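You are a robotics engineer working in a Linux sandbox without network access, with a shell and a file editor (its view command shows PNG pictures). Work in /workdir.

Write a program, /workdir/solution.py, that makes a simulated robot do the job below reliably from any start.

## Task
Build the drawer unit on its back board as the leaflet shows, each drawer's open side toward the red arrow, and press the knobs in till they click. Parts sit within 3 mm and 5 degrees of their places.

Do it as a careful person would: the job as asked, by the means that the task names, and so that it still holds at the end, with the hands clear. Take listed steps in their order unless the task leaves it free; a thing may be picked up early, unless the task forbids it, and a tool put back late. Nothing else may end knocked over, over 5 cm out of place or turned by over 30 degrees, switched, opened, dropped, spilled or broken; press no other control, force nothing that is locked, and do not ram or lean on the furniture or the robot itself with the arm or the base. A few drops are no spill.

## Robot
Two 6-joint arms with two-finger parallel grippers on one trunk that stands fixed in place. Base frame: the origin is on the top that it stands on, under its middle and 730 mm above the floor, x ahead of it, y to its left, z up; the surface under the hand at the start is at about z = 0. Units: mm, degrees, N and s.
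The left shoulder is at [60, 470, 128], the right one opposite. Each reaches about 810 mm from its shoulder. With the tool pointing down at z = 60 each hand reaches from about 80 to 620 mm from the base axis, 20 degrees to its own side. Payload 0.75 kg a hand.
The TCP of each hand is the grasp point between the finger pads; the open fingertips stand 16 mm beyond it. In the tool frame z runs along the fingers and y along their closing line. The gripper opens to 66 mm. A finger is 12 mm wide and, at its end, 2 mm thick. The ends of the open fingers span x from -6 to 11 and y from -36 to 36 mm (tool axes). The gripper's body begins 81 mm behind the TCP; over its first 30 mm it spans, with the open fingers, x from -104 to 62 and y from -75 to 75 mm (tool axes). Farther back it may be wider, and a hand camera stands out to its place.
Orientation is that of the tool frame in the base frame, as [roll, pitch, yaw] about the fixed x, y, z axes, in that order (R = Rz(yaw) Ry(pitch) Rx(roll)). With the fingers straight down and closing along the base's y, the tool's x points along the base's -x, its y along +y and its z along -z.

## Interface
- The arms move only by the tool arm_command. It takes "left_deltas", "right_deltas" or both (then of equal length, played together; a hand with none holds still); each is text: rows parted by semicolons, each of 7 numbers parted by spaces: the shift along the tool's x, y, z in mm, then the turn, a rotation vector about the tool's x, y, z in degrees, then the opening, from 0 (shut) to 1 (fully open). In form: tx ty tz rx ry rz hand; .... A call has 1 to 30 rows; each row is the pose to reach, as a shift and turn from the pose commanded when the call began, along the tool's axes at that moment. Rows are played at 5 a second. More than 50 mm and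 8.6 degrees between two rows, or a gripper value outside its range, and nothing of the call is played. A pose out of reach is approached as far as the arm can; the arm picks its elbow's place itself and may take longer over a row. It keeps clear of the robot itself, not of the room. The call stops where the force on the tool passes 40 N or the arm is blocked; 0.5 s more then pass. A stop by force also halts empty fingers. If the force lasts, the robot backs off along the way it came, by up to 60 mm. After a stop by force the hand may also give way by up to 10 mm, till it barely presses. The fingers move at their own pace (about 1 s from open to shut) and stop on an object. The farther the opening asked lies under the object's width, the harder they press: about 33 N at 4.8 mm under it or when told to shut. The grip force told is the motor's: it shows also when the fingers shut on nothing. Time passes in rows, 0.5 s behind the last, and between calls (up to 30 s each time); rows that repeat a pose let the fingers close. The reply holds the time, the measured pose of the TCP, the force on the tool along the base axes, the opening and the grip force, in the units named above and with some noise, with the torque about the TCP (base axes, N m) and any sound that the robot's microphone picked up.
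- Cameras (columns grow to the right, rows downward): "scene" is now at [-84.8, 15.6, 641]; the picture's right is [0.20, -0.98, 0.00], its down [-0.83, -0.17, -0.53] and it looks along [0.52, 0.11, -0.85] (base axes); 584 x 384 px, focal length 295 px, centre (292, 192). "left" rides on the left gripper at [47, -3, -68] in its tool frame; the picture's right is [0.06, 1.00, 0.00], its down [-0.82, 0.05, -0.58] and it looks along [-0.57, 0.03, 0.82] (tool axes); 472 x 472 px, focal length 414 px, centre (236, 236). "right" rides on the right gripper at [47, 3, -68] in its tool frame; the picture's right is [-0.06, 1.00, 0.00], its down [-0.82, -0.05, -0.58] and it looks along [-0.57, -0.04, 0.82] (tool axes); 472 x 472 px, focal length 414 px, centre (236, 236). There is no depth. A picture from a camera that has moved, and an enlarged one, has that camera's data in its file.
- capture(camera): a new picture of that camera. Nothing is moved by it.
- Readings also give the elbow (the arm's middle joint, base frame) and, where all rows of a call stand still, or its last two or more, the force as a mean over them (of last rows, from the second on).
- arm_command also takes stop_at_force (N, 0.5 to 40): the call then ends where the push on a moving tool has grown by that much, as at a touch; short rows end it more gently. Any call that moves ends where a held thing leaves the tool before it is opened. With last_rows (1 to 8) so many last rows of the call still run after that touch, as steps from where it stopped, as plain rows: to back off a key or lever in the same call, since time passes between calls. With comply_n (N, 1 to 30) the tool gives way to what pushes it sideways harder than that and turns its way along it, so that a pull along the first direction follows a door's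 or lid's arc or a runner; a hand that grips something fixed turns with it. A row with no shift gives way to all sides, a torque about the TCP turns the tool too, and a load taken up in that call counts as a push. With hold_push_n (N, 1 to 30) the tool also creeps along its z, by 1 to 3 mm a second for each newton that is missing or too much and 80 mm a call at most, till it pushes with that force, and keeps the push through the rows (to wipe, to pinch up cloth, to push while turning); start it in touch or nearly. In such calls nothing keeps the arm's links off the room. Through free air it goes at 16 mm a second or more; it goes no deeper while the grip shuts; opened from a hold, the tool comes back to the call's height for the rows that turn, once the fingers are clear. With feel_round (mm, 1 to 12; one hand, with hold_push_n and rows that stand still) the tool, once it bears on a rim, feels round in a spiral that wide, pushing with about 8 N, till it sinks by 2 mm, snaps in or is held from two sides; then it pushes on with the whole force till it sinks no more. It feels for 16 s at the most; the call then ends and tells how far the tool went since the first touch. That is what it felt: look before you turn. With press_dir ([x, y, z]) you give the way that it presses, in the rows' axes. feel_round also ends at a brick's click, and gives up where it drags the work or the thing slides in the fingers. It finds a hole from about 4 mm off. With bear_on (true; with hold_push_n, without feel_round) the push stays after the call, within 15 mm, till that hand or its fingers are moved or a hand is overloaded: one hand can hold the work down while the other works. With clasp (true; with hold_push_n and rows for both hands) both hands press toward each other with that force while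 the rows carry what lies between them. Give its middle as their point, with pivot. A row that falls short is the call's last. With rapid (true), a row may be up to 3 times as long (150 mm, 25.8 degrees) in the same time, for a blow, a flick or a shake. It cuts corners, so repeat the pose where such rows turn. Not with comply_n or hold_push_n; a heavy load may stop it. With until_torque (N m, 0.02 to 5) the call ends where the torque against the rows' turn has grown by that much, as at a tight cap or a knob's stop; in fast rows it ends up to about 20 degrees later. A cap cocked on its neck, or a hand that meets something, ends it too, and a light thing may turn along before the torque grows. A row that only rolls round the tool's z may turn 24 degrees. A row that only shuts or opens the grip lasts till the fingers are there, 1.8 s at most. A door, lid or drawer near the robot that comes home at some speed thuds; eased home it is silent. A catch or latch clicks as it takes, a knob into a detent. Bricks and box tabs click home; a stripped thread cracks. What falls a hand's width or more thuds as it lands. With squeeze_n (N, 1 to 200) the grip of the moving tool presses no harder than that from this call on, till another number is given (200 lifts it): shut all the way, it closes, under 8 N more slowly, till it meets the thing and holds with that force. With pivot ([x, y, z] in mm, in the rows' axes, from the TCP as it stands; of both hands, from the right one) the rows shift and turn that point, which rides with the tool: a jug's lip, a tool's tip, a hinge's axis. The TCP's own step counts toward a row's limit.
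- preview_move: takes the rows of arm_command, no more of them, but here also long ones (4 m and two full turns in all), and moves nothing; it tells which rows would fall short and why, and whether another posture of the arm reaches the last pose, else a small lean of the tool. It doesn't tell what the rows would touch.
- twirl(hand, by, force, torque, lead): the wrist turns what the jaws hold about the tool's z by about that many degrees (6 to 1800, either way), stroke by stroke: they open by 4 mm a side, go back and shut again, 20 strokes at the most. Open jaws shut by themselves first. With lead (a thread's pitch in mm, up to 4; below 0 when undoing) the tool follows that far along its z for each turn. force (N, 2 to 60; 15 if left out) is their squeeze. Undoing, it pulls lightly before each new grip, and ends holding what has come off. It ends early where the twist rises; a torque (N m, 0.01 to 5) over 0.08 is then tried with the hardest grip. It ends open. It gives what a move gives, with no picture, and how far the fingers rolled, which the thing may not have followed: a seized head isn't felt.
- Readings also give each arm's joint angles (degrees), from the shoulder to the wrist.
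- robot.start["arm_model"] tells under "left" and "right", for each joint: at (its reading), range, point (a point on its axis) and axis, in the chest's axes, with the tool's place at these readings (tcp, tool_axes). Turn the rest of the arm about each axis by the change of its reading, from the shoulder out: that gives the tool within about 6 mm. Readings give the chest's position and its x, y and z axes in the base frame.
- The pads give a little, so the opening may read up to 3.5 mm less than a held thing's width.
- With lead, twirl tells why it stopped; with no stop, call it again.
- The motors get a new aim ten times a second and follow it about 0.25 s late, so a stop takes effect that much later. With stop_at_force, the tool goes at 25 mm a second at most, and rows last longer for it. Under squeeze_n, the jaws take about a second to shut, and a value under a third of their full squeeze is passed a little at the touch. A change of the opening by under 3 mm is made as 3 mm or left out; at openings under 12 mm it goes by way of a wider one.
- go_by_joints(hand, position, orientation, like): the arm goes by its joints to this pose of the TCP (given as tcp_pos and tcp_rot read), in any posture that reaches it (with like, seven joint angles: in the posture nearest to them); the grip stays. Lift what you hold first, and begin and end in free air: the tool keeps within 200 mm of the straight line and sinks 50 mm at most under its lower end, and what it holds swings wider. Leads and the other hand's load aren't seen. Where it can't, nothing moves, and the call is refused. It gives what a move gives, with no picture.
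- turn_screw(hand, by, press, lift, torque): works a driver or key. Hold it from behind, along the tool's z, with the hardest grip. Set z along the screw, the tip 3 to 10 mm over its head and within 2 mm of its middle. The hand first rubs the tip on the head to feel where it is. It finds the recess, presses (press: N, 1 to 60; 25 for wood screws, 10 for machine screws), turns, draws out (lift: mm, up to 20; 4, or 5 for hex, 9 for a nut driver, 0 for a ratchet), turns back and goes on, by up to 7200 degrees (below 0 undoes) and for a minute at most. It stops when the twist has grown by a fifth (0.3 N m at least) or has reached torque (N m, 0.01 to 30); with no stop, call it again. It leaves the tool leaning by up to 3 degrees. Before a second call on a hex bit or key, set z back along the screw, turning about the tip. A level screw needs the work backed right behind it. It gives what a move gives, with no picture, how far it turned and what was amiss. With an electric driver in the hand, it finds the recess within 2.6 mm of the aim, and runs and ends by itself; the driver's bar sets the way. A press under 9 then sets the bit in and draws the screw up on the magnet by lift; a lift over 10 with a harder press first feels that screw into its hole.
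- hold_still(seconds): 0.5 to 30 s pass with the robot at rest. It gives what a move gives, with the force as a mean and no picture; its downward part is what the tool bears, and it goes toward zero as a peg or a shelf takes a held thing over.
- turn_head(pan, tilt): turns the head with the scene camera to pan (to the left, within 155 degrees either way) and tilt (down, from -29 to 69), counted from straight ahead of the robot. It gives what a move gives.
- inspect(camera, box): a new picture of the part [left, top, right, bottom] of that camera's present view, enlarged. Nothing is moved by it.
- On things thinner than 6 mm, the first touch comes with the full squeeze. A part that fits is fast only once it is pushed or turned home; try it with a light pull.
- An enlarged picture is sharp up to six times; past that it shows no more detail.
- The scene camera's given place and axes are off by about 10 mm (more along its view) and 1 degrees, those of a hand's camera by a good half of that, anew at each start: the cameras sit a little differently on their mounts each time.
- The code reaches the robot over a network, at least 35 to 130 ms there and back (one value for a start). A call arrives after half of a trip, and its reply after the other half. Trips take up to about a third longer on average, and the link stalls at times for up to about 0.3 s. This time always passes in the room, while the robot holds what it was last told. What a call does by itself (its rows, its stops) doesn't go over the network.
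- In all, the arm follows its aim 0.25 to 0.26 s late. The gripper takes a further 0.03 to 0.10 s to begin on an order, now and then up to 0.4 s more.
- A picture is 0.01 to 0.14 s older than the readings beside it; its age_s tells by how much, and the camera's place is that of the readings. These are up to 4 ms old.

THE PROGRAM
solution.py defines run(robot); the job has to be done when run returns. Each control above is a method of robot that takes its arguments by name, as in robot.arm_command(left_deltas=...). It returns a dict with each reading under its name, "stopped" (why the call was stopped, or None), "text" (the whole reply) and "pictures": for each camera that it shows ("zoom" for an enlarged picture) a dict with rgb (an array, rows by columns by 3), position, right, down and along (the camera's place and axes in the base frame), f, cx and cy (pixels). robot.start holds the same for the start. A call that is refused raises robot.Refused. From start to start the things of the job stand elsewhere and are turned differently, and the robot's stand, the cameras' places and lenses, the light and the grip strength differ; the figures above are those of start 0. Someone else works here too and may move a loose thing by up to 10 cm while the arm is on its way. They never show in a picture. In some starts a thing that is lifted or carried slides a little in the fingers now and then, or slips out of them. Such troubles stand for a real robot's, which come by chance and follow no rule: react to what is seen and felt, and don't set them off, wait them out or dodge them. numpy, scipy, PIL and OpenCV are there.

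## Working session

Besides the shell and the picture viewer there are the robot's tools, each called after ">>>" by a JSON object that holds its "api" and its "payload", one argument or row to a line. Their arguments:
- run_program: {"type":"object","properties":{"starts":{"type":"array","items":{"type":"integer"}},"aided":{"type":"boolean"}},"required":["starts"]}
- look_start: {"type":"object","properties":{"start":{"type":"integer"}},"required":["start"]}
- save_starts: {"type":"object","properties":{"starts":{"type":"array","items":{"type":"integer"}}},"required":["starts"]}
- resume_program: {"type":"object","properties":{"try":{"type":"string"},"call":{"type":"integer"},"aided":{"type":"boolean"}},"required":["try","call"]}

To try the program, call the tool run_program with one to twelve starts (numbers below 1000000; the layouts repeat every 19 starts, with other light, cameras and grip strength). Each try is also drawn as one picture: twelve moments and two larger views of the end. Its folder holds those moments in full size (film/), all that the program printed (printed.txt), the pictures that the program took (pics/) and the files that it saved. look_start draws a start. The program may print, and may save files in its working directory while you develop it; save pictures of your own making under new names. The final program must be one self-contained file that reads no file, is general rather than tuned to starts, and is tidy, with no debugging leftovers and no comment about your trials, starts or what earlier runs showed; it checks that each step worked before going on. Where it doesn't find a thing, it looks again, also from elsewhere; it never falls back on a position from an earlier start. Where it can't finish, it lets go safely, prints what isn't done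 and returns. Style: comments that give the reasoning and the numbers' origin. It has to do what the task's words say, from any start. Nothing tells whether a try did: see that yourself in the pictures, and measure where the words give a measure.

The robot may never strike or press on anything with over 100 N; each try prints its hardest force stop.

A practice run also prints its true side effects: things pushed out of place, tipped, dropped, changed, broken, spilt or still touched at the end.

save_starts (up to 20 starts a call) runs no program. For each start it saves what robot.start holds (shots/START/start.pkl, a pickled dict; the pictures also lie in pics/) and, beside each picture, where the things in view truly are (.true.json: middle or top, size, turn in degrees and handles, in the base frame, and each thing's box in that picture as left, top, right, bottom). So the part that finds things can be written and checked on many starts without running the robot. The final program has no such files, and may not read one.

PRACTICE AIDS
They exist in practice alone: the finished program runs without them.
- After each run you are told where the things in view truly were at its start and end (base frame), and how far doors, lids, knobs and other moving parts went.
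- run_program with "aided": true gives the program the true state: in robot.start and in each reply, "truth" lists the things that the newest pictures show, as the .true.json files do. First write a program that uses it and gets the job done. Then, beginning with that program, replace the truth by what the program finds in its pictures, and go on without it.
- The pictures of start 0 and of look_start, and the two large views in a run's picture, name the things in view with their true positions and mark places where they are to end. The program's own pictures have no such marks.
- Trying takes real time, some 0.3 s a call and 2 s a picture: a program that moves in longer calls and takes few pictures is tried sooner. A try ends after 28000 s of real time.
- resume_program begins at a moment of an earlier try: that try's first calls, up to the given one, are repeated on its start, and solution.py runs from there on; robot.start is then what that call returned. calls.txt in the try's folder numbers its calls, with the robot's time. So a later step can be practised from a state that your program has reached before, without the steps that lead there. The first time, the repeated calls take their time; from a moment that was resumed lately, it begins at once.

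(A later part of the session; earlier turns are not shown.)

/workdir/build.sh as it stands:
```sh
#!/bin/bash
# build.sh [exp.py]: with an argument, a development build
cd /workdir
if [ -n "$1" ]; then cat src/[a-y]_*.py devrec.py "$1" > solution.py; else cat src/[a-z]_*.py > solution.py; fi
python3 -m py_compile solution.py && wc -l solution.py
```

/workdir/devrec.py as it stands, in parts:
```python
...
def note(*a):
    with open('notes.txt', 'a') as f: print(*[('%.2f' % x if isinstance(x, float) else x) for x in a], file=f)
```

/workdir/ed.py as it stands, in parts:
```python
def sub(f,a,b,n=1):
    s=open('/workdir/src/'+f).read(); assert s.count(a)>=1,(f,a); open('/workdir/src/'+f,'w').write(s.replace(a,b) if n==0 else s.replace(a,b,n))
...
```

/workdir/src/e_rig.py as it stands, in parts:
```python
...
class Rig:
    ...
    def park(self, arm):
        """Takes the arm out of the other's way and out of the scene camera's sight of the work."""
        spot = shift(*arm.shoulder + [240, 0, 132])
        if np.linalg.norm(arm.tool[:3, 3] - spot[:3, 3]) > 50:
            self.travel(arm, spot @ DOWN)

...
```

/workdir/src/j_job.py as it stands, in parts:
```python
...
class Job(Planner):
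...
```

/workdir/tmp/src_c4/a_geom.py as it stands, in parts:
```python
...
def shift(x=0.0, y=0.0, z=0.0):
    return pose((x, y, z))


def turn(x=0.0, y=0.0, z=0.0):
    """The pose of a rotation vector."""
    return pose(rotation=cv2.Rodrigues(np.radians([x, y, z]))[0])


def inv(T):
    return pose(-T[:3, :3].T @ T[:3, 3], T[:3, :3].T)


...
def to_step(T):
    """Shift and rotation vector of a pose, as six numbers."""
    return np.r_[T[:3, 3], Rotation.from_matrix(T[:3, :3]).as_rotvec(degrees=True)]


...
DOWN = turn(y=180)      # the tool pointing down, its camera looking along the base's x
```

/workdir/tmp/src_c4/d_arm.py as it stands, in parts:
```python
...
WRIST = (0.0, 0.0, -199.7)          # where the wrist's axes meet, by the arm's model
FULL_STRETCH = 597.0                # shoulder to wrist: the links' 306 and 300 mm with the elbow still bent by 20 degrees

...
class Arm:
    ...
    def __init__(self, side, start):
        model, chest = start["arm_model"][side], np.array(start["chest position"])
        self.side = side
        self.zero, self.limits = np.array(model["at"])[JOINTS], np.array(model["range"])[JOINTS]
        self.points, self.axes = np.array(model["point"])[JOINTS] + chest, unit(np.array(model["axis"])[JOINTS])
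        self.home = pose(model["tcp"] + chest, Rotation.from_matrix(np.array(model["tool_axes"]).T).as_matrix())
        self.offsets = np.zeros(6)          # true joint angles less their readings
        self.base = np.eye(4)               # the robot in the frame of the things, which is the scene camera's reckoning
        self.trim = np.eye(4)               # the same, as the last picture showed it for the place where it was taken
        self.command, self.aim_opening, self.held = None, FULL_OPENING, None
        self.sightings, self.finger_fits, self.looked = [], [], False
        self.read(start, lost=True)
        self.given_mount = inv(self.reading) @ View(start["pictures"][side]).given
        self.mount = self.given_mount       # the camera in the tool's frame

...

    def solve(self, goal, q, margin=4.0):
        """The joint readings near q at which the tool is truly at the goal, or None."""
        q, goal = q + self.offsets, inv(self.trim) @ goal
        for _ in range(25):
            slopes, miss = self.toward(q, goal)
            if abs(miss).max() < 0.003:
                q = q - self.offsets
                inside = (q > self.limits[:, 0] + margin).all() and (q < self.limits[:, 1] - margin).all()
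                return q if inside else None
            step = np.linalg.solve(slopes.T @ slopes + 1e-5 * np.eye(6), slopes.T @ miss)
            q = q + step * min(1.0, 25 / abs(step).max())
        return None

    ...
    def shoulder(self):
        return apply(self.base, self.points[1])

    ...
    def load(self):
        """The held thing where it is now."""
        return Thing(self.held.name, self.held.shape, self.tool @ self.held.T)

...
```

```bash
cd /workdir && cat src/i_plan.py src/j_job.py; cat exp.py devrec.py
```

```text
# ---------------------------------------------------------------- choosing the arm, the grip and the way
Way = namedtuple("Way", "cost arm thing T grip spot", defaults=[None] * 5)      # T: the thing's pose that the grip is for


def cheapest(ways):
    return min(ways, key=lambda way: way[0])


def drawn_back(tool, by=48.0):
    return tool @ shift(z=-by)


class Planner(Bench):
    def effort(self, arm, tools, opening):
        """How awkward the worst of some tool poses is: near full stretch, or near things. Infinite if one is impossible."""
        if max(arm.stretch(tool) for tool in tools) > FULL_STRETCH - 4:
            return np.inf
        worst = 0.0
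        for tool in tools:
            q = arm.reach(tool)
            room = -1 if q is None or abs(q[5]) > 160 or abs(q[4]) < 15 else self.room(arm, q, opening)
            if room < 1:
                return np.inf
            worst = max(worst, 0.4 * max(0, arm.stretch(tool) - 540) + 4 * max(0, 5 - room))
        return worst

    def lifted(self, arm, shape, T, grip):
        """The tool pose that holds a thing over T, clear of all on the table; leant toward the arm if its reach needs it."""
        top = max(thing.corners[:, 2].max() for thing in self.things if thing.name not in ("pole", "leaflet"))
        axis = unit(np.cross(UP, arm.shoulder - T[:3, 3]))
        for tilt in range(0, 26, 5):
            leant = pose(T[:3, 3], (turn(*axis * tilt) @ T)[:3, :3])
            tool = shift(z=max(0.0, top + 26 - apply(leant, shape.corners())[:, 2].min())) @ leant @ grip
            if arm.stretch(tool) < FULL_STRETCH - 20:
                break
        return tool

    def pick_effort(self, arm, kind, T, grip):
        """The effort to take a thing up at T, or to set it down there."""
        effort = self.effort(arm, [T @ grip.T, drawn_back(T @ grip.T)], grip.opening)
        return effort if effort == np.inf else max(effort, self.effort(arm, [self.lifted(arm, kind.shape, T, grip.T)], grip.width))

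    def put_ways(self, arm, step, grip):
        """The effort, place, leading corner and height of letting go of each way to put in a part that is held so."""
        kind, ways = step.kind, [(np.inf, None, None, None)]
        for place in step.places:
            target, end = self.unit.T @ place, (np.inf, None)
            for drop in kind.drops:
                last, cost = shift(z=drop) @ target @ grip.T, 0.7 * (drop - kind.drops[0])
                if cost < end[0]:
                    end = cheapest([end, (cost + self.effort(arm, [last, drawn_back(last)], grip.width + 8), drop)])
            for corner in kind.corners[:1 if kind is KNOBS else 4] if end[0] < np.inf else ():
                first = kind.step(target, corner, *kind.entry[0][0])[0]
                tools = [first @ grip.T, self.lifted(arm, kind.shape, first, grip.T), shift(z=kind.rim) @ target @ grip.T]
                ways.append((end[0] + self.effort(arm, tools, grip.width), place, corner, end[1]))
        return sorted(ways, key=lambda way: way[0])

    def best_grip(self, arm, kind, T, onward, limit=np.inf):
        """The cheapest way to take up a part at T, if any costs under the limit; onward(k) is the effort of the rest."""
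        best = Way(limit)
        for k, grip in enumerate(kind.grips):
            poses = [each for each in kind.alike(T) if arm.stretch(each @ grip.T) < FULL_STRETCH] if grip.cost < best.cost else []
            cost = grip.cost + onward(k) if poses else np.inf
            for each in poses:
                if cost < best.cost:
                    best = cheapest([best, Way(cost + self.pick_effort(arm, kind, each, grip), arm, None, each, grip)])
        return best

    def spots(self, kind, thing):
        """Ways to set a thing down on a free part of the table, those that both arms reach best first."""
        radius = np.ptp(kind.shape.corners(), axis=0)[0] / 2 + 14
        disc = np.array([[r * np.cos(a), r * np.sin(a), 8] for a in np.arange(12) * np.pi / 6 for r in (radius, radius / 2)])
        spots = [np.array([x, y, 0]) for x in range(110, 480, 35) for y in range(-245, 260, 35)]
        spots.sort(key=lambda spot: max(np.linalg.norm(spot - arm.shoulder) for arm in self.arms))
        others = self.besides(thing)
        return [flat(*spot[:2], yaw) @ kind.rest for spot in spots if clearance(spot + disc, others) > 15
                for yaw in range(0, 360, 30)]

    def plan(self, step, things):
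        """The cheapest way to bring one of the things to a step's place. With a spot, it is first set down there."""
        kind = step.kind

        @lru_cache(maxsize=None)
        def put(arm, k):
            return self.put_ways(arm, step, kind.grips[k])[0][0]

        def straight(T, limit):
            best = Way(limit)
            for arm in self.arms:
                best = cheapest([best, self.best_grip(arm, kind, T, lambda k: put(arm, k), best.cost)])
            return best

        best = Way(np.inf)
        for thing in things:
            best = cheapest([best, straight(thing.T, best.cost)._replace(thing=thing)])
        # Setting a thing down on the way is worth it only where the straight way is very awkward.
        detour = 35
        if kind in (DRAWERS, KNOBS) and best.cost > detour:
            firsts = [self.best_grip(arm, kind, thing.T, lambda k: 0)._replace(thing=thing) for thing in things for arm in self.arms]
            for first in sorted(firsts, key=lambda way: way.cost):
                for count, spot in enumerate(self.spots(kind, first.thing) if detour + first.cost < best.cost else ()):
                    if best.cost < detour + first.cost + count / 12:        # the longer the search, the less it asks
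                        break
                    later = straight(spot, best.cost - detour - first.cost)
                    if later.arm:
                        way = self.best_grip(first.arm, kind, first.thing.T, lambda k: detour + later.cost
                                             + self.pick_effort(first.arm, kind, spot, kind.grips[k]), best.cost)
                        best = cheapest([best, way._replace(thing=first.thing, spot=spot)])
                if best.spot is not None:
                    break
        return best


# ---------------------------------------------------------------- doing the job
UNIT_SLACK = (1.5, 1.5, 0, 0, 0, 0.6)       # the back board lies loose, and creeps a little under the work
IN_PLACE = (1, 1, 4, 2, 2, 1)               # how far a part that has gone in may be from its seat


class Job(Planner):
    def __init__(self, robot):
        super().__init__(robot)
        self.grip_used = None               # how the part in the hand was taken
        self.left_at = None                 # the arm and the place where that part may have been let go
        self.clicked = False

    # ---- taking and letting go
    def seize(self, kind, way):
        """Shuts the fingers on a thing; gives where it was in the tool's frame just before."""
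        arm, thing, grip = way.arm, way.thing, way.grip
        thing.T, arm.aim_opening = way.T, grip.opening
        self.park(self.other(arm))
        self.travel(arm, drawn_back(thing.T @ grip.T))
        if not self.measure(arm, [(thing, self.slack(kind, thing))], scene=False, trials=self.nudged(thing.T)):
            raise Trouble("a %s isn't where it was" % thing.name)
        tool = thing.T @ grip.T
        self.move(arm, drawn_back(tool, 26), tool, pace=0.4)
        note('  at grip', to_step(inv(tool) @ arm.tool))
        if (inv(tool) @ arm.tool)[2, 3] < -5:
            raise Trouble("the fingers landed on something")
        between = inv(arm.tool) @ thing.T
        self.grip(arm, 0)
        note('  width', arm.opening)
        self.grip_used = grip
        if not self.holds(arm):
            raise Trouble("the fingers didn't close on the %s" % thing.name)
        return between

    def take(self, kind, way):
        arm, thing, grip = way.arm, way.thing, way.grip
        between = self.seize(kind, way)
        # The pads centre the thing between them and square it to them; its place along them stays.
        step = to_step(between @ grip.T) * [1, 0, 1, 0, 1, 0]
        arm.held = Thing(thing.name, thing.shape, from_step(step) @ inv(grip.T))
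        arm.held.colour = thing.colour
        self.things.remove(thing)
        self.move(arm, shift(z=22) @ arm.tool, pace=0.3, settle=False)
        self.move(arm, self.lifted(arm, thing.shape, thing.T, grip.T), pace=0.8)
        if not self.holds(arm) or not self.measure(arm, scene=kind is not KNOBS):
            raise Trouble("the %s isn't in the hand as it should be" % thing.name)

    @staticmethod
    def slack(kind, thing):
        """How far a thing that waits may be from where it was last seen."""
        if kind is KNOBS:
            return (4, 4, 0, 0, 0, 0) if lean(thing.T) < 45 else (1, 5, 5, 10, 3, 0)
        return (8, 8, 0, 0, 0, 8) if kind is DRAWERS else (1.5, 1, 1, 1.5, 0, 0.5)

    @staticmethod
    def nudged(T):
        return [slid(T, x, y, yaw) for x in range(-12, 13, 2) for y in range(-12, 13, 2) for yaw in range(-12, 13, 4)]

    def holds(self, arm):
        return -4 < arm.opening - self.grip_used.width < 2        # the pads give by up to 3.5 mm

    def let_go(self, arm):
        self.grip(arm, min(self.grip_used.width + 9, FULL_OPENING), rows=4)
        arm.held = None
        self.move(arm, drawn_back(arm.tool), pace=0.5)

    def set_down(self, arm, spot):
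        thing = Thing(arm.held.name, arm.held.shape, spot)
        thing.colour = arm.held.colour
        self.travel(arm, self.lifted(arm, thing.shape, spot, inv(arm.held.T)), settle=False)
        self.move(arm, shift(z=25) @ spot @ inv(arm.held.T), pace=0.8)
        self.measure(arm, scene=False)
        tool = spot @ inv(arm.held.T)
        self.press(arm, [(shift(z=4) @ tool, [0, 0, 0], spot[:3, 3], 5), (tool, [0, 0, -1.5], spot[:3, 3], 4),
                         (tool, [0, 0, -1.5], spot[:3, 3], 2)])
        note('  set down', to_step(inv(spot) @ arm.load.T))
        thing.T = shift(*(arm.load.T[:2, 3] - spot[:2, 3])) @ spot
        self.let_go(arm)
        self.things.append(thing)

    def fetch(self, step):
        """Takes up a part for a step, so that it can go in from that grip."""
        kind = step.kind
        for _ in range(3):
            if kind is KNOBS and not self.named("knob"):
                self.find_knobs()
            things = [thing for thing in self.named(kind.name) if thing.colour == step.colour]
            way = self.plan(step, things)
            note('plan', kind.name, step.colour, way.cost, way.arm and (way.arm.side, way.thing.T[:3, 3], round(180 - lean(way.T @ way.grip.T)),
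                 way.grip.width, way.spot is not None and way.spot[:3, 3]), 't', self.robot.t, 'call', self.robot.n)
            if not way.arm:
                raise Trouble("no %s is %s" % (kind.name, "within reach" if things else "to be seen"))
            self.take(kind, way)
            if way.spot is None:
                return
            self.set_down(way.arm, way.spot)
        raise Trouble("the %s can't be brought within reach" % kind.name)

    # ---- putting a part in
    def offset(self, arm, place):
        """The held part's pose as seen from its seat."""
        return inv(self.unit.T @ place) @ arm.load.T

    def play(self, arm, kind, place, corner, rows):
        """Takes the held part through some entry rows and looks where it has got to."""
        steps = [kind.step(self.unit.T @ place, corner, *row) for row in rows]
        self.clicked |= "click" in self.press(arm, [(T @ inv(arm.held.T), *rest) for T, *rest in steps])
        note('  played', to_step(self.offset(arm, place)), arm.force)
        self.check(arm)
        note('  off', to_step(self.offset(arm, place)))
        return self.offset(arm, place)

    def check(self, arm):
        if not self.holds(arm) or not self.measure(arm, [(self.unit, UNIT_SLACK)]):
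            raise Trouble("the unit or the held part isn't where it should be")

    def insert(self, arm, step):
        kind, place, corner = step.kind, None, None
        for attempt in range(6):
            ways = [way for way in self.put_ways(arm, step, self.grip_used._replace(T=inv(arm.held.T))) if way[0] < np.inf]
            note('insert', kind.name, [(round(way[0]), way[3]) for way in ways][:4], 't', self.robot.t)
            if not ways:
                raise Trouble("the %s can't be brought to its place" % kind.name)
            # Each corner leads twice; the second try makes up for what went wrong in the first.
            ways = [way for way in ways if way[1] is place] or [way for way in ways if way[1] is ways[0][1]]
            if attempt % 2 == 0:
                ways, nudges = [way for way in ways if way[2] is not corner] or ways, np.zeros(len(kind.entry))
            else:
                ways = [way for way in ways if way[2] is corner] or ways
            near = ways[0][1] is place
            _, place, corner, drop = ways[0]

            def first():
                return kind.step(self.unit.T @ place, corner, *kind.entry[0][0])[0]

            if not near:
                self.travel(arm, self.lifted(arm, kind.shape, first(), inv(arm.held.T)))
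                self.check(arm)
            if near or np.linalg.norm(arm.load.T[:3, 3] - first()[:3, 3]) > 18:
                self.move(arm, shift(z=8) @ first() @ inv(arm.held.T), pace=0.6)
                self.check(arm)
            self.left_at, self.clicked = (arm, place), False
            for phase, rows in enumerate(kind.entry):
                offset = self.play(arm, kind, place, corner, [(along + nudges[phase], *rest) for along, *rest in rows])
                fault = kind.fault(phase, offset, corner)
                nudges[phase] += fault
                if fault:
                    note('  FAULT', phase, float(fault))
                    break
            if not fault and (kind is KNOBS or self.lower(arm, kind, place, corner, drop)):
                self.let_go(arm)
                return
            self.withdraw(arm, kind, place)
        raise Trouble("the %s doesn't go in" % kind.name)

    def lower(self, arm, kind, place, corner, drop):
        """Lowers a part that has entered; gives whether it went all the way. At a ledge it is rocked until it sinks."""
        height = kind.height(self.offset(arm, place))
        for goal in (*kind.pauses, drop):
            for attempt in range(4):
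                if height < goal + 2.5 + 2 * bool(goal):
                    break
                rows = [kind.level(height, (0, 0, 0), 2)]
                if attempt:
                    rows += [kind.level(height - 3, (x, y, -1.5), 2) for x, y in ((0, 1), (0, -1), (1, 0), (-1, 0), (0, 1), (0, -1))]
                # The last 12 mm go slowly, since that is where a board meets its groove's rim.
                rows += [kind.level(goal + 12, (0, 0, 0), int((height - goal) / 8))] * int(height > goal + 16)
                rows += [kind.level(goal, (0, 0, -1.5 * (goal == 0)), count) for count in (4, 2)]
                height = kind.height(self.play(arm, kind, place, corner, rows))
            if height > goal + 2.5 + 2 * bool(goal):
                return False
        return True

    def withdraw(self, arm, kind, place):
        """Draws the held part straight out of its place."""
        self.move(arm, shift(z=max(0.0, kind.rim - self.offset(arm, place)[2, 3]) + 10) @ arm.tool, pace=0.25, settle=False)

    # ---- seeing that it is home
    def over(self, point):
        """The arm and the tool pose to press on a point: leant a little, so that one known corner of the fingers bears."""
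        ways = []
        for arm in self.arms:
            x, y, _ = point - arm.shoulder
            for tilt, turned in ((tilt, turned) for tilt in (8, 16, 24, 32, 40) for turned in (0, 60, -60)):
                tool = flat(*point[:2], np.degrees(np.arctan2(y, x)) + turned, point[2]) @ turn(y=-tilt) @ DOWN @ shift(*-FRONT_TIP)
                cost = 0.3 * tilt + 0.05 * abs(turned) + 0.02 * np.linalg.norm(point - arm.tool[:3, 3])
                ways.append((cost + self.effort(arm, [shift(z=h) @ tool for h in (5, 50)], 0), arm, tool))
        effort, arm, tool = cheapest(ways)
        if effort == np.inf:
            raise Trouble("no hand can press there")
        self.park(self.other(arm))
        return arm, tool

    def push(self, point, forces):
        """Presses with the shut fingertips on a point of the unit's frame, harder and harder until something clicks."""
        arm, tool = self.over(apply(self.unit.T, point))
        tool = inv(self.unit.T) @ tool
        arm.aim_opening = 0
        self.travel(arm, shift(z=25) @ self.unit.T @ tool)
        if not self.measure(arm, [(self.unit, UNIT_SLACK)]):
            raise Trouble("the unit isn't where it should be")
        tool, point = self.unit.T @ tool, apply(self.unit.T, point)
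        self.press(arm, [(shift(z=4) @ tool, [0, 0, 0], point, 5), (tool, [0, 0, -2], point, 4)])
        for force in forces:
            told = self.press(arm, [(tool, [0, 0, -force], point, rows) for rows in (4, 2)])
            note('  pressed', force, arm.tool[:3, 3] - tool[:3, 3], arm.force, "click" in told)
            if "click" in told:
                self.clicked = True
                break
        self.press(arm, [(tool, [0, 0, 0], point, 4)])
        self.move(arm, shift(z=40) @ tool, pace=0.5)
        return arm

    def seat(self, step):
        """Looks at the part that was let go in its place, and presses it home if it isn't."""
        kind, (arm, place) = step.kind, self.left_at
        top = kind.shape.corners()[:, 2].max() + (kind is KNOBS)
        for attempt in range(4):
            part = Thing(kind.name, kind.shape, self.unit.T @ place)
            if np.linalg.norm(arm.tool[:3, 3] - apply(part.T, [0, 0, top])) > 110:
                arm, tool = self.over(apply(part.T, [0, 0, top]))
                self.travel(arm, shift(z=50) @ tool)
            trials = [shift(z=z) @ part.T for z in np.arange(0, kind.rim, 1.5)]
            found = self.measure(arm, [(self.unit, UNIT_SLACK), (part, IN_PLACE)], trials=trials)
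            offset = inv(self.unit.T @ place) @ part.T
            note('  seat', found, to_step(offset), self.clicked)
            if not found or np.linalg.norm(offset[:2, 3]) > 3:
                self.left_at = None
                raise Trouble("the %s isn't in its place" % kind.name)
            if kind.height(offset) < 2.5 and (kind is not KNOBS or self.clicked):
                self.done.append((kind, place))
                self.unit.shape = self.assembly()
                self.left_at = None
                return
            arm = self.push(apply(place, [0, 0, top + max(0, offset[2, 3])]), (10, 16, 22, 28, 33) if kind is KNOBS else (3, 6))
        raise Trouble("the %s doesn't go home" % kind.name)

    def assembly(self, without=None):
        """The shape of the back board with the parts that are in."""
        shape = Shape().add(BACK_BOARD)
        for kind, place in self.done:
            if place is not without:
                shape.add(kind.shape, place)
        return shape

    def leaning(self):
        """The side boards that lean, each with its place. Pushed over by more than 4 degrees, one wedges in its groove."""
        view, found = self.scene_view(self.unit.corners, margin=8), []
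        for _, place in self.done[:2]:
            seat = self.unit.T @ place
            others = [Thing("unit", self.assembly(place), self.unit.T)] + [part for arm in self.arms for part in arm.blinds] \
                + [arm.load for arm in self.arms if arm.held]
            fit = max((Fit([(view, SIDE_BOARD, lambda x: (view.T, seat @ turn(x=x[0])), others)], [5], (4, 2.5, 1.5), [start])
                       for start in (0, 3, 6, 9, -4)), key=lambda fit: fit.merit)
            note('  lean', fit.x, fit.hits, fit.expected)
            if abs(fit.x[0]) > 1.5 and fit.share > 0.7 and fit.hits[0] > 30:
                found.append((Thing(SIDES.name, SIDE_BOARD, seat @ turn(x=fit.x[0])), place))
        return found

    def straighten(self):
        """Takes each side board that leans by its top and stands it upright."""
        for _ in range(3):
            boards = self.leaning()
            if not boards:
                return
            board, place = boards[0]
            self.unit.shape, self.things = self.assembly(place), self.things + [board]
            try:
                way = cheapest(self.best_grip(arm, SIDES, board.T, lambda k: 0) for arm in self.arms if not arm.held)
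                if not way.arm:
                    raise Trouble("no hand reaches a side board that leans")
                self.seize(SIDES, way._replace(thing=board))
                seat = self.unit.T @ place
                self.press(way.arm, [(seat @ way.grip.T, [0, 0, -2], seat[:3, 3], rows) for rows in (7, 3)])
                self.let_go(way.arm)
            finally:
                self.unit.shape, self.things = self.assembly(), self.besides(board)
        raise Trouble("a side board doesn't stay upright")

    # ---- the whole
    def holder(self):
        return next((arm for arm in self.arms if arm.held), None)

    def recover(self):
        """After a trouble: frees the hands, takes them out of the way and looks at everything afresh."""
        for arm in self.arms:
            if arm.held and not self.holds(arm):
                arm.held = None
            if arm.held:
                self.left_at = None
                if arm.load.corners[:, 2].min() < 130 and arm.tool[2, 3] < 200:
                    self.move(arm, self.lifted(arm, arm.held.shape, arm.load.T, inv(arm.held.T)), pace=0.3)
            elif arm.tool[2, 3] < 150:
                self.grip(arm, min(arm.opening + 9, FULL_OPENING), rows=4)
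                self.move(arm, drawn_back(arm.tool), pace=0.4)
        self.survey()

    def do(self, step):
        count = len(self.done)
        for attempt in range(2):
            try:
                if attempt:
                    self.recover()
                if len(self.done) == count:
                    if not self.left_at:
                        if not self.holder():
                            self.fetch(step)
                        self.insert(self.holder(), step)
                    self.seat(step)
                if step.kind not in (DRAWERS, KNOBS):
                    self.straighten()
                return
            except Trouble as trouble:
                note('TROUBLE', trouble, 't', self.robot.t, 'call', self.robot.n)

        raise Trouble("a %s could not be put in" % step.kind.name)
def go(robot):
    job=Job(robot); job.prepare(); checkpoint(robot,'ready',job)
    for k,step in enumerate(STEPS[:15]):
        job.do(step); checkpoint(robot,'s%d'%k,job)


# ---- development only
import pickle, time, os, traceback
np.set_printoptions(suppress=True, linewidth=170, precision=2)
class Rec:
    def __init__(s, robot):
        s.r = robot; s.start = robot.start; s.Refused = robot.Refused; s.log = []; s.n = 0; s.t = robot.start.get('t', 0); s.truth = robot.start.get('truth')
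    def __getattr__(s, name):
        f = getattr(s.__dict__['r'], name)
        def g(**k):
            s.n += 1
            r = f(**k); s.t = r.get('t', s.t)
            if r.get('truth'): s.truth = r['truth']
            s.log.append((s.n, name, k, {a: b for a, b in r.items() if a != 'pictures'}))
            return r
        return g
    def save(s): pickle.dump(s.log, open('calls.pkl', 'wb')); pickle.dump(dict(s.start), open('start.pkl', 'wb'))
def truth_things(robot):
    t = robot.truth
    if isinstance(t, dict): t = t.get('things', t.get('scene'))
    return t
import sys, types
def _register():
    if __name__ not in sys.modules or not hasattr(sys.modules[__name__], 'Rig'):
        m = types.ModuleType(__name__); m.__dict__.update(globals()); sys.modules[__name__] = m
def checkpoint(robot, name, state):
    _register(); names = {id(v): k for k, v in globals().items() if isinstance(v, (Shape, Kind))}
    class P(pickle.Pickler):
        def persistent_id(s, o):
            if isinstance(o, Rec): return 'robot'
            return names.get(id(o))
        def reducer_override(s, o):
            if isinstance(o, View):
                d = dict(o.__dict__); d['maps'] = {}; d['rgb'] = d['rgb'].astype(np.uint8)
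                return (_mkview, (d,))
            return NotImplemented
    with open('ck_%03d_%s.pkl' % (robot.n + getattr(robot, 'n0', 0) if False else robot.n, name), 'wb') as f: P(f).dump(state)
    note('checkpoint', name, 'after call', robot.n, 't', robot.t)
def _mkview(d):
    v = View.__new__(View); v.__dict__.update(d); v.rgb = v.rgb.astype(np.float32); return v
def restore(robot, path):
    class U(pickle.Unpickler):
        def persistent_load(s, k): return robot if k == 'robot' else globals()[k]
        def find_class(s, m, n): return globals()[n] if n in globals() and not m.startswith(('numpy', 'builtins', 'scipy')) else super().find_class(m, n)
    robot.n = int(os.path.basename(path).split('_')[1])
    return U(open(path, 'rb')).load()
def run(robot):
    robot = Rec(robot); t0 = time.time()
    try: go(robot)
    except Exception as e: note(traceback.format_exc()); print(repr(e))
    robot.save(); print('real %.0f sim %.0f calls %d' % (time.time() - t0, robot.t, robot.n))
def note(*a):
    with open('notes.txt', 'a') as f: print(*[('%.2f' % x if isinstance(x, float) else x) for x in a], file=f)
```

```bash
cd /workdir && cat ck.py ed.py sn.py tw.py && sed -n 1,60p dv.py && ls runs | tail -20 && grep -h "meet the robot" -r runs/017_*/notes.txt | sort | uniq -c | sort -rn | head
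```

```text
from dv import *
_n=note
exec(open('/workdir/devrec.py').read().split("def run(robot)")[0])
note=_n
def load(run,name):
    f=[f for f in glob.glob(run+'/ck_*_%s.pkl'%name)][0]
    r=Replay(run); r.t=0
    job=restore(r,f); r.k=[i for i,c in enumerate(r.log) if c[0]>r.n][0] if r.log[-1][0]>r.n else len(r.log)
    r.p=sum(c[1] in('capture','inspect') for c in r.log[:r.k])
    return job
def replay(run,ck,step,maxn=999):
    """Replays a step; gives the list of (call, views, things) for each measure."""
    job=load(run,ck); out=[]; views=[]
    hv,sv,me=job.hand_view,job.scene_view,job.measure
    job.hand_view=lambda a:(views.append(hv(a)),views[-1])[1]
    job.scene_view=lambda *a,**k:(views.append(sv(*a,**k)),views[-1])[1]
    def measure(arm,loose=(),**k):
        views.clear(); r=me(arm,loose,**k); views[0].T=arm.tool@arm.mount
        out.append((job.robot.log[job.robot.k-1][0],list(views),[Thing(t.name,t.shape,t.T) for t,_ in loose]+([arm.load] if arm.held else []),arm.blinds))
        if len(out)>=maxn: raise KeyboardInterrupt
        return r
    job.measure=measure; job.robot.n=0
    try: job.do(STEPS[step])
    except (KeyboardInterrupt,Trouble,AssertionError,IndexError) as e: print(repr(e))
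    return job,out
def show(items,cols=3,size=620):
    ims=[]
    for v,things,blinds in items:
        ims.append(overlay(v,things,size/max(v.size),blinds))
    sheet(ims,cols)
def quiet():
    global note
    note=lambda *a:None
import dv
def quiet(): dv.note=lambda *a:None
def sub(f,a,b,n=1):
    s=open('/workdir/src/'+f).read(); assert s.count(a)>=1,(f,a); open('/workdir/src/'+f,'w').write(s.replace(a,b) if n==0 else s.replace(a,b,n))
def between(f,a,b,new):
    """Replaces from a up to (not including) b."""
    s=open('/workdir/src/'+f).read(); i=s.index(a); j=s.index(b,i) if b else len(s); open('/workdir/src/'+f,'w').write(s[:i]+new+s[j:])
import sys,re,glob
# nt.py run start from to [kinds]: compact notes
f=glob.glob('runs/%03d_start%s/notes.txt'%(int(sys.argv[1]),sys.argv[2]))[0]
L=open(f).read().split('\n'); a=sys.argv[3] if len(sys.argv)>3 else ''; b=sys.argv[4] if len(sys.argv)>4 and sys.argv[4] else 'Traceback'
keep=sys.argv[5].split(',') if len(sys.argv)>5 else None
on=False
for l in L:
    if a in l: on=True
    if on and b in l: break
    if not on or (keep and not any(l.strip().startswith(k) for k in keep)): continue
    if l.strip().startswith('measure') and not (keep and 'measure' in keep and 'X' in keep):
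        m=re.findall(r'\[([^\]]*)\]',l); h=list(map(int,m[1].split())); e=list(map(int,m[2].split()))
        l='  m '+' '.join('%d/%d'%p for p in zip(h,e))+(' |'+' '.join(m[3].split()[-6:]) if len(m)>3 else '')
    l=re.sub(r'(-?\d+\.\d)\d',r'\1',re.sub(r'(?<=\S) +',' ',l)).replace('array','').replace('[ ','[').replace(' ]',']')
    print(l[:170])
from dv import *
L=pickle.load(open('tmp/layouts.pkl','rb'))
class R: pass
def world(n):
    r=R(); r.start=pickle.load(open(f'shots/{n}/start.pkl','rb')); r.t=0; j=Job(r); th=L[n]
    b=[t for t in th if 'back' in t['name']][0]; j.unit=Thing('unit',BACK_BOARD,flat(*b['centre'][:2],b['yaw'],18)@shift(y=-12.5)); j.things.append(j.unit)
    ry=[t for t in th if 'divider' in t['name'] or 'side' in t['name']][0]['centre'][1]
    j.things+=[Thing(a,s,shift(330,ry)@T) for (a,s),T in zip(RACK_ORDER,RACK_PLACES)]
    for t in th:
        if 'drawer' in t['name']: d=Thing('drawer',DRAWER,flat(*t['centre'][:2],t['yaw'])); d.colour='dark' if 'dark' in t['name'] else 'pale'; j.things.append(d)
    j.things+=[Thing('strip',STRIP,shift(335,ry-600)),Thing('tray',TRAY,shift(330,ry-760)),Thing('leaflet',LEAFLET,shift(490,b['centre'][1]+20)@LEAFLET_LEAN)]
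    rng=np.random.default_rng(n)
    for k in range(6):
        if k in (0,4): T=shift(210+50*k,ry-600)@STANDING
        else:
            for _ in range(200):
                T=flat(210+50*k+rng.uniform(-10,10),ry-600-rng.uniform(25,95),rng.uniform(0,360))@LYING
                if clearance(apply(T,KNOB.cloud(3)),j.things)>2: break
        j.things.append(Thing('knob',KNOB,T))
    for a in j.arms: a.q=a.reach(shift(300,a.shoulder[1],260)@DOWN)
    return j
if __name__=='__main__':
  for n in eval(sys.argv[1]):
    j=world(n); t=time.time(); out=[]
    for step in STEPS:
        kind=step.kind; s=''
        for _ in range(3):
            way=j.plan(step,[th for th in j.named(kind.name) if th.colour==step.colour])
            if not way.arm: s+='NONE'; break
            s+='%s%.0f/%d'%(way.arm.side[0],way.cost,round(180-lean(way.T@way.grip.T)))
            if way.spot is None: j.things.remove(way.thing); break
            way.thing.T=way.spot; s+='>'
        if kind is KNOBS: a,T=j.over(apply(j.unit.T@step.places[0],[0,0,28])); s+='p%s%.0f'%(a.side[0],180-lean(T))
        out.append(s); j.unit.shape=Shape().add(j.unit.shape).add(kind.shape,step.places[0])
    print(n,' '.join(out),'%.1fs'%(time.time()-t),flush=True)
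# offline helpers
import glob,pickle,json,sys,time
for f in sorted(glob.glob('/workdir/src/[a-y]_*.py')): exec(compile(open(f).read(),f,'exec'))
np.set_printoptions(suppress=True,linewidth=170,precision=2)
def loadpic(f):
    f=f[:-4] if f.endswith('.png') else f
    j=json.load(open(f+'.json')); j['rgb']=cv2.imread(f+'.png')[:,:,::-1].copy(); return j
def overlay(view,items,scale=2,others=(),cam=None):
    im=cv2.resize(view.rgb.astype(np.uint8),None,fx=scale,fy=scale,interpolation=cv2.INTER_CUBIC)
    cam=view.T if cam is None else cam
    for k,t in enumerate(items):
        p,a=visible_edges(view,cam,t.shape,t.T,[o for o in [*items,*others] if o is not t],2)
        for u in view.pixels(apply(inv(cam)@t.T,p))*scale:
            cv2.circle(im,(int((u[0]-.5)*16),int((u[1]-.5)*16)),10,[(255,0,0),(0,255,255),(0,80,255),(255,0,255)][k%4],-1,cv2.LINE_AA,4)
    return im
def sheet(ims,cols,path='/workdir/tmp/a.png'):
    h=max(i.shape[0] for i in ims);w=max(i.shape[1] for i in ims); M=np.zeros((h*((len(ims)+cols-1)//cols),w*cols,3),np.uint8)
    for k,i in enumerate(ims): M[(k//cols)*h:(k//cols)*h+i.shape[0],(k%cols)*w:(k%cols)*w+i.shape[1]]=i
    cv2.imwrite(path,M[:,:,::-1])
class Replay:
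    """Gives back the replies of a run, whatever is asked."""
    class Refused(Exception): pass
    def __init__(s,folder):
        s.folder=folder; s.log=pickle.load(open(folder+'/calls.pkl','rb')); s.k=0
        n=int(folder.rstrip('/').split('start')[-1])
        if os.path.exists(folder+'/start.pkl'): s.start=pickle.load(open(folder+'/start.pkl','rb'))
        else: s.start=pickle.load(open(f'/workdir/shots/{n}/start.pkl','rb'))
        s.files=sorted(f for f in glob.glob(folder+'/pics/*.png') if '/000_' not in f); s.p=0
    def __getattr__(s,name):
        def g(**k):
            n,nm,kk,r=s.log[s.k]; s.k+=1; assert nm==name,(n,nm,name)
            r=dict(r)
            if name in('capture','inspect'):
                r['pictures']={kk['camera'] if name=='capture' else 'zoom':loadpic(s.files[s.p])}; s.p+=1
            return r
        return g
import os
def note(*a):
    print(*[('%.2f' % x if isinstance(x, float) else x) for x in a])
012_start4
012_start6
012_start7
013_start7
014_start0
014_start12
014_start15
014_start2
015_start0
015_start12
015_start15
015_start2
016_start0
016_start12
016_start15
016_start2
017_start0
017_start12
017_start15
017_start2
```

```bash
cd /workdir && cat > exp.py <<'EOF'
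def go(robot):
    job=Job(robot)
    for arm in job.arms[::-1]: job.park(arm)
    note(job.left.limits.T, job.left.points, job.left.axes)
    def prev(arm,poses,tag):
        steps=[to_step(inv(arm.command)@T) for T in poses]
        try: r=robot.preview_move(**{arm.side+'_deltas':";".join(" ".join("%.3f"%v for v in [*s,1]) for s in steps)}); note(tag,r['text'][:700])
        except robot.Refused as e: note(tag,'REFUSED',str(e)[:300])
    for arm in job.arms:
        s=1 if arm is job.left else -1
        for r,z in ((200,100),(300,100),(300,250),(380,100)) if s>0 else ((300,100),):
            poses=[]
            for a in [30,60]+list(range(70,112,2)):
                d=turn(z=-s*a); poses.append(shift(arm.shoulder[0],arm.shoulder[1],z)@d@shift(r)@DOWN)
            prev(arm,poses,'%s r%d z%d'%(arm.side,r,z))
    arm=job.left
    for x,y,z in ((30,166,80),(75,27,60),(94,34,60),(60,200,100),(0,250,100)):
        prev(arm,[shift(x,y,z)@turn(z=-90)@DOWN],'single %d %d %d'%(x,y,z))
EOF
./build.sh exp.py; python3 - <<'EOF'
import pickle
L=pickle.load(open('/workdir/tmp/layouts.pkl','rb'))
for n in range(19):
    th=L[n]; b=[t for t in th if 'back' in t['name']][0]
    print(n,[round(v) for v in b['centre'][:2]],round(b['yaw']),[(round(t['centre'][0]),round(t['centre'][1])) for t in th if 'drawer' in t['name']])
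EOF
grep -h "TROUBLE" runs/017_*/notes.txt | cut -c1-220 | head -20
```

```text
1898 solution.py
0 [241, 149] -15 [(155, -26), (170, -136), (301, -169), (274, -24), (434, 46), (425, -52)]
1 [235, 129] -173 [(212, -47), (135, -109), (262, -151), (300, -35), (435, 23), (463, -159)]
2 [252, 99] -87 [(121, -76), (212, -161), (335, -203), (318, -110), (420, 6), (420, -93)]
3 [317, 131] -76 [(111, 35), (98, -83), (232, -109), (332, -86), (420, -55), (420, -152)]
4 [295, 89] -173 [(121, -80), (175, -204), (322, -219), (298, -89), (406, -75), (407, -178)]
5 [207, 114] -1 [(229, -49), (125, -79), (291, -165), (380, 28), (480, -43), (361, -62)]
6 [281, 117] -4 [(203, -82), (112, -100), (322, -188), (307, -38), (417, -43), (529, -135)]
7 [318, 129] -93 [(168, 64), (176, -92), (335, -156), (269, -58), (375, -54), (469, -148)]
8 [252, 132] 6 [(166, -57), (209, -146), (317, -153), (240, -24), (362, -51), (413, -153)]
9 [273, 118] -174 [(239, -60), (169, -149), (264, -168), (317, -82), (401, -60), (418, -151)]
10 [222, 91] -12 [(160, -81), (139, -199), (226, -191), (290, -96), (395, -81), (415, -180)]
11 [275, 127] -92 [(218, -58), (119, -101), (309, -141), (304, -41), (393, -51), (409, -166)]
12 [270, 236] 149 [(30, 166), (151, -21), (304, -44), (274, 39), (389, 32), (399, -59)]
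13 [257, 164] 7 [(235, -38), (175, -175), (328, -135), (326, -29), (426, -39), (450, -133)]
14 [186, 55] 3 [(215, -117), (211, -207), (307, -183), (293, -100), (383, -40), (375, -175)]
15 [274, 12] -94 [(107, -63), (171, -234), (344, -241), (290, -156), (431, -128), (432, -240)]
16 [311, 40] -87 [(136, -147), (240, -246), (321, -264), (327, -134), (446, -140), (521, -228)]
17 [345, 156] -90 [(142, -3), (153, -123), (284, -143), (303, -49), (412, -60), (473, -143)]
18 [190, 158] -168 [(204, -25), (203, -130), (325, -151), (372, 38), (342, -56), (450, -97)]
TROUBLE the unit or the held part isn't where it should be t 363.10 call 237
TROUBLE the left arm stopped: a row was out of reach t 440.60 call 290
TROUBLE the left arm stopped: a row was out of reach t 468.60 call 305
TROUBLE the left arm stopped: a row was out of reach t 437.00 call 279
TROUBLE the left arm stopped: a row was out of reach t 448.50 call 288
TROUBLE the left arm stopped: a row was out of reach t 105.00 call 62
TROUBLE the left arm stopped: a row was out of reach t 105.80 call 63
TROUBLE the unit or the held part isn't where it should be t 400.70 call 250
TROUBLE the short divider doesn't go in t 491.10 call 308
```

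>>> {"api": "run_program", "payload": {
  "starts": [0]
}}

```text
start 0: the program ran to its end; ended at 8 s after 12 calls; force stops 0; side effects: none; picture: runs/018_start0/film.png
truly, at the start (base frame, mm): grooved back board middle [241.0, 149.0, 9.0], turned -15.0 degrees; short divider middle [207.0, 385.0, 46.0], turned -90.0 degrees; short divider middle [248.0, 385.0, 46.0], turned -90.0 degrees; long divider middle [289.0, 385.0, 46.0], turned -90.0 degrees; cross board middle [330.0, 385.0, 50.0], turned -90.0 degrees; cross board middle [371.0, 385.0, 50.0], turned -90.0 degrees; side board middle [412.0, 385.0, 50.0], turned -90.0 degrees; side board middle [453.0, 385.0, 50.0], turned -90.0 degrees; pale drawer middle [155.0, -26.0, 44.0], turned -102.0 degrees; dark drawer middle [170.0, -136.0, 44.0], turned -119.0 degrees; pale drawer middle [301.0, -169.0, 44.0], turned -86.0 degrees; dark drawer middle [274.0, -24.0, 44.0], turned -114.0 degrees; pale drawer middle [434.0, 46.0, 44.0], turned -83.0 degrees; dark drawer middle [425.0, -52.0, 44.0], turned -55.0 degrees; brass knob middle [210.0, -215.0, 23.0], turned 90.0 degrees; brass knob middle [220.0, -264.0, 9.0], turned 30.0 degrees
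truly, at the end (base frame, mm): grooved back board middle [241.0, 149.0, 9.0], turned -15.0 degrees; short divider middle [207.0, 385.0, 46.0], turned -90.0 degrees; short divider middle [248.0, 385.0, 46.0], turned -90.0 degrees; long divider middle [289.0, 385.0, 46.0], turned -90.0 degrees; cross board middle [330.0, 385.0, 50.0], turned -90.0 degrees; cross board middle [371.0, 385.0, 50.0], turned -90.0 degrees; side board middle [412.0, 385.0, 50.0], turned -90.0 degrees; side board middle [453.0, 385.0, 50.0], turned -90.0 degrees; pale drawer middle [155.0, -26.0, 44.0], turned -102.0 degrees; dark drawer middle [170.0, -136.0, 44.0], turned -119.0 degrees; pale drawer middle [301.0, -169.0, 44.0], turned -86.0 degrees; dark drawer middle [274.0, -24.0, 44.0], turned -114.0 degrees; pale drawer middle [434.0, 46.0, 44.0], turned -83.0 degrees; dark drawer middle [425.0, -52.0, 44.0], turned -55.0 degrees; brass knob middle [210.0, -215.0, 23.0], turned 90.0 degrees; brass knob middle [220.0, -264.0, 9.0], turned 30.0 degrees
real 8 sim 7 calls 12
```

```bash
cd /workdir && cat runs/018_start0/notes.txt | cut -c1-800
```

```text
[[-175. -104.    2. -175. -105. -175.]
 [ 175.   70.  178.  175.  126.  175.]] [[ 60.  469.9  80. ]
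 [ 60.  469.9 128. ]
 [127.3 425.7 423.1]
 [294.4 315.9 417.7]
 [378.  261.  415. ]
 [377.1 261.8 310.3]] [[ 0.    0.   -1.  ]
 [ 0.55  0.84  0.  ]
 [ 0.55  0.84  0.  ]
 [-0.84  0.55  0.03]
 [ 0.55  0.84  0.  ]
 [ 0.01 -0.01  1.  ]]
left r200 z100 left hand would fall short: row 7, 8, 9, 10, 11, 12, 13, 14, 15, 16, 17, 18, 19, 20, 21, 22, 23 (row 7: the arm would meet the robot's body; short by 4.0 mm and 1.0 degrees; no clear posture reaches the last pose from here)
left r300 z100 left hand would fall short: row 7, 8, 9, 10, 11, 12, 13, 14, 15, 16, 17, 18, 19, 20, 21, 22, 23 (row 7: the arm would meet the robot's body; short by 5.0 mm and 1.0 degrees; no clear posture reaches the last pose from here)
left r300 z250 left hand would fall short: row 7, 8, 9, 10, 11, 12, 13, 14, 15, 16, 17, 18, 19, 20, 21, 22, 23 (row 7: the arm would meet the robot's body; short by 5.0 mm and 1.0 degrees; no clear posture reaches the last pose from here)
left r380 z100 left hand would fall short: row 7, 8, 9, 10, 11, 12, 13, 14, 15, 16, 17, 18, 19, 20, 21, 22, 23 (row 7: the arm would meet the robot's body; short by 8.0 mm and 1.0 degrees; no clear posture reaches the last pose from here)
right r300 z100 right hand would fall short: row 7, 8, 9, 10, 11, 12, 13, 14, 15, 16, 17, 18, 19, 20, 21, 22, 23 (row 7: the arm would meet the robot's body; short by 6.0 mm and 1.0 degrees; no clear posture reaches the last pose from here)
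single 30 166 80 left hand would fall short: row 1 (row 1: the arm would meet the robot's body; short by 133.0 mm and 27.0 degrees; no clear posture reaches the last pose from here)
single 75 27 60 left hand would fall short: row 1 (row 1: the arm would meet the robot's body; short by 145.0 mm and 24.0 degrees; no clear posture reaches the last pose from here; it does with the tool turned by [0.0, 30.0, 0.0] degrees about the base axes)
single 94 34 60 left hand would fall short: row 1 (row 1: the arm would meet the robot's body; short by 114.0 mm and 19.0 degrees; no clear posture reaches the last pose from here; it does with the tool turned by [0.0, 30.0, 0.0] degrees about the base axes)
single 60 200 100 left hand would fall short: row 1 (row 1: the arm would meet the robot's body; short by 83.0 mm and 18.0 degrees; no clear posture reaches the last pose from here; it does with the tool turned by [0.0, 30.0, 0.0] degrees about the base axes)
single 0 250 100 left hand would fall short: row 1 (row 1: the arm would meet the robot's body; short by 129.0 mm and 29.0 degrees; no clear posture reaches the last pose from here)
```

```bash
cd /workdir && cp -r src tmp/src_c5 && python3 - <<'EOF'
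from ed import *
sub('d_arm.py','''FULL_STRETCH = 597.0 ''','''WAIST_LIMIT = 77.0                  # turned farther inward, preview_move says that an arm would meet the robot's body
FULL_STRETCH = 597.0 ''')
sub('d_arm.py','''        self.points, self.axes = np.array(model["point"])''','''        self.limits = self.limits + [4.0, -4.0]
        self.limits[0, 1] = WAIST_LIMIT - 0.8       # commands run ahead of the joint by up to that much
        self.points, self.axes = np.array(model["point"])''')
sub('d_arm.py','def solve(self, goal, q, margin=4.0):','def solve(self, goal, q, margin=0.0):')
sub('i_plan.py','''room = -1 if q is None or abs(q[5]) > 160 or abs(q[4]) < 15 else''','''room = -1 if q is None or q[0] > WAIST_LIMIT - 2 or abs(q[5]) > 160 or abs(q[4]) < 15 else''')
sub('j_job.py','for turned in (0, 60, -60)):','for turned in (0, 60, -60, 110, -110)):')
EOF
(python3 tw.py "range(0,19,2)" > tmp/t0.txt 2>&1 &  python3 tw.py "range(1,19,2)" > tmp/t1.txt 2>&1; wait); cat tmp/t0.txt tmp/t1.txt | sort -n | cut -c1-330
```

```text
0 l4/0 l0/0 l4/0 l0/0 l0/0 l0/0 l0/0 l14/0 l14/10 l23/30 r60/0>l25/30 r79/10>l23/0 l25/30 r15/50pl8 l18/45pl8 r33/40pl8 r15/15pl8 r18/15pl8 r26/25pl8 29.9s
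1 l35/30 l4/0 l4/0 l0/0 l0/0 l0/0 l0/0 l16/30 l11/10 r53/20>l10/10 l29/40 NONE l45/40 r9/15pl8 r12/40pl8 r12/40pl8 r46/0>l11/40pl8 r53/0>r12/40pl8 r59/0>l14/15pl8 64.9s
2 l5/0 l0/0 l4/0 l0/0 l0/0 l0/0 l0/0 l27/30 l19/20 r12/20 r33/40 r25/30 r21/20 r28/40pl8 r8/45pl8 r10/30pl8 r48/0>r13/50pl8 r43/0>r8/45pl8 r19/15pl8 36.9s
3 l8/0 l0/0 l4/0 l0/0 l0/0 l0/0 l0/0 l27/30 l21/20 r26/40 l37/30 r36/40 NONE l18/45pl8 r15/50pl8 r15/15pl8 r63/0>l20/40pl8 r51/0>r8/45pl8 NONEpl8 39.6s
4 l4/0 l0/0 l4/0 l0/0 l0/0 l0/0 l0/0 l50/20 l43/40 r49/0>l14/10 l58/30 r60/0>l25/30 r60/0>l25/30 r9/15pl8 r12/40pl8 r10/30pl8 r55/0>l20/40pl8 r52/0>r11/40pl8 r51/0>r8/45pl8 83.8s
5 l4/0 NONE l4/0 l0/0 l0/0 l0/0 l0/0 r75/20>l30/40 l16/10 l13/10 r60/0>l25/30 r71/30>l18/0 r75/20>l25/10 r12/40pl8 r12/40pl8 r43/0>r8/45pl8 r26/25pl16 NONEpl8 NONEpl8 46.6s
6 l4/0 l0/0 l4/0 l0/0 l0/0 l0/0 l0/0 l13/10 r49/10>l10/0 r61/40>l10/0 r57/0>l20/0 NONE r70/10>l25/0 r12/40pl8 r12/45pl8 r46/0>r11/40pl8 r18/15pl8 r26/25pl8 r26/25pl8 42.2s
7 l4/0 l0/0 l4/0 l0/0 l0/0 l0/0 l0/0 l17/10 l4/10 r19/30 l32/30 l28/20 r42/20 l18/45pl8 r15/50pl8 r9/15pl8 r56/15>l15/50pl8 r43/0>r8/45pl8 r26/25pl8 32.7s
8 l4/0 l4/10 l4/0 l0/0 l0/0 l0/0 l0/0 l12/0 l29/20 l28/30 r62/10>l23/0 r62/10>l23/0 r59/10>l20/0 r12/40pl8 r12/45pl8 r53/0>l18/15pl8 r9/15pl8 r39/25pl8 r56/20>r9/15pl8 57.5s
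9 l4/0 l0/0 l4/0 l0/0 l0/0 l0/0 l0/0 l29/20 l12/10 r48/0>l13/10 l31/30 r62/10>l23/10 l36/40 r9/15pl8 r12/40pl8 r10/30pl8 r50/0>l15/45pl8 r55/20>r14/40pl8 r53/20>r8/45pl8 60.9s
10 l4/0 l8/20 l4/0 l0/0 l0/0 l0/0 l0/0 r68/20>l13/10 r65/20>l15/10 l27/30 r66/10>l27/20 r61/0>l25/10 l41/20 r10/30pl8 r12/40pl8 r43/0>r8/45pl8 r27/25pl16 r51/0>r8/45pl8 r58/20>r8/45pl8 74.7s
11 l4/0 l0/0 l4/0 l0/0 l0/0 l0/0 l0/0 l14/10 l15/10 r16/30 l30/30 NONE r25/30 l36/50pl8 r12/40pl8 r9/15pl8 r57/0>l22/15pl8 r54/20>r8/45pl8 r56/20>r8/45pl8 51.2s
12 l4/0 l0/0 l4/0 l0/0 l0/0 l0/0 l0/0 l4/10 l16/30 l23/30 l26/0 r60/20>l15/0 NONE r9/15pl8 r11/15pl8 l12/40pl8 l19/45pl8 r46/0>l8/45pl8 r54/20>l8/45pl8 31.3s
13 l4/0 l0/0 l4/0 l0/0 l0/0 l0/0 l0/0 l17/10 l12/10 l29/40 r56/10>l17/10 r62/20>l16/0 l35/30 r12/45pl8 l18/45pl8 r48/40pl8 r9/15pl8 r26/25pl8 r65/20>r9/15pl8 59.2s
14 l4/0 NONE l4/0 l6/0 l0/0 l0/0 l14/20 r68/30>l11/20 r62/0>l27/40 r54/0>l19/20 r37/20 r43/0 r32/10 r10/30pl16 r10/30pl8 r43/0>r8/45pl8 r9/15pl24 r26/25pl8 r37/25pl8 35.3s
15 NONE l4/0 l12/10 l7/0 l4/10 l11/10 l0/0 r16/30 r10/10 r0/0 r25/30 r19/10 r18/0 r10/30pl8 r10/30pl16 r9/15pr8 r57/15>l8/45pl8 r19/40pl8 r65/0>l9/50pr8 46.4s
16 l56/10 l4/0 l10/10 l4/0 l2/0 l8/10 l0/0 r24/40 r16/30 r7/10 r29/40 r21/20 l39/40 r12/40pl8 r10/30pl16 r26/25pr16 r50/15>r9/50pl8 r49/20>r8/45pl8 r58/20>r8/45pr8 55.5s
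17 l4/0 l0/0 l4/0 l0/0 l0/0 l0/0 l0/0 l16/30 l27/40 r26/40 l36/40 r54/40 r29/40 l18/45pl8 r32/40pl8 r9/15pl8 r49/45>l9/45pl8 r54/20>r11/40pl8 r55/20>r8/45pl8 37.2s
18 NONE l4/0 l4/0 l0/0 l0/0 l0/0 l0/0 l11/10 l8/0 l21/40 l27/20 r63/30>l16/0 l41/40 r10/15pl8 r12/45pl8 r12/15pl16 l18/45pl8 r43/0>l8/45pl8 NONEpl8 23.4s
```

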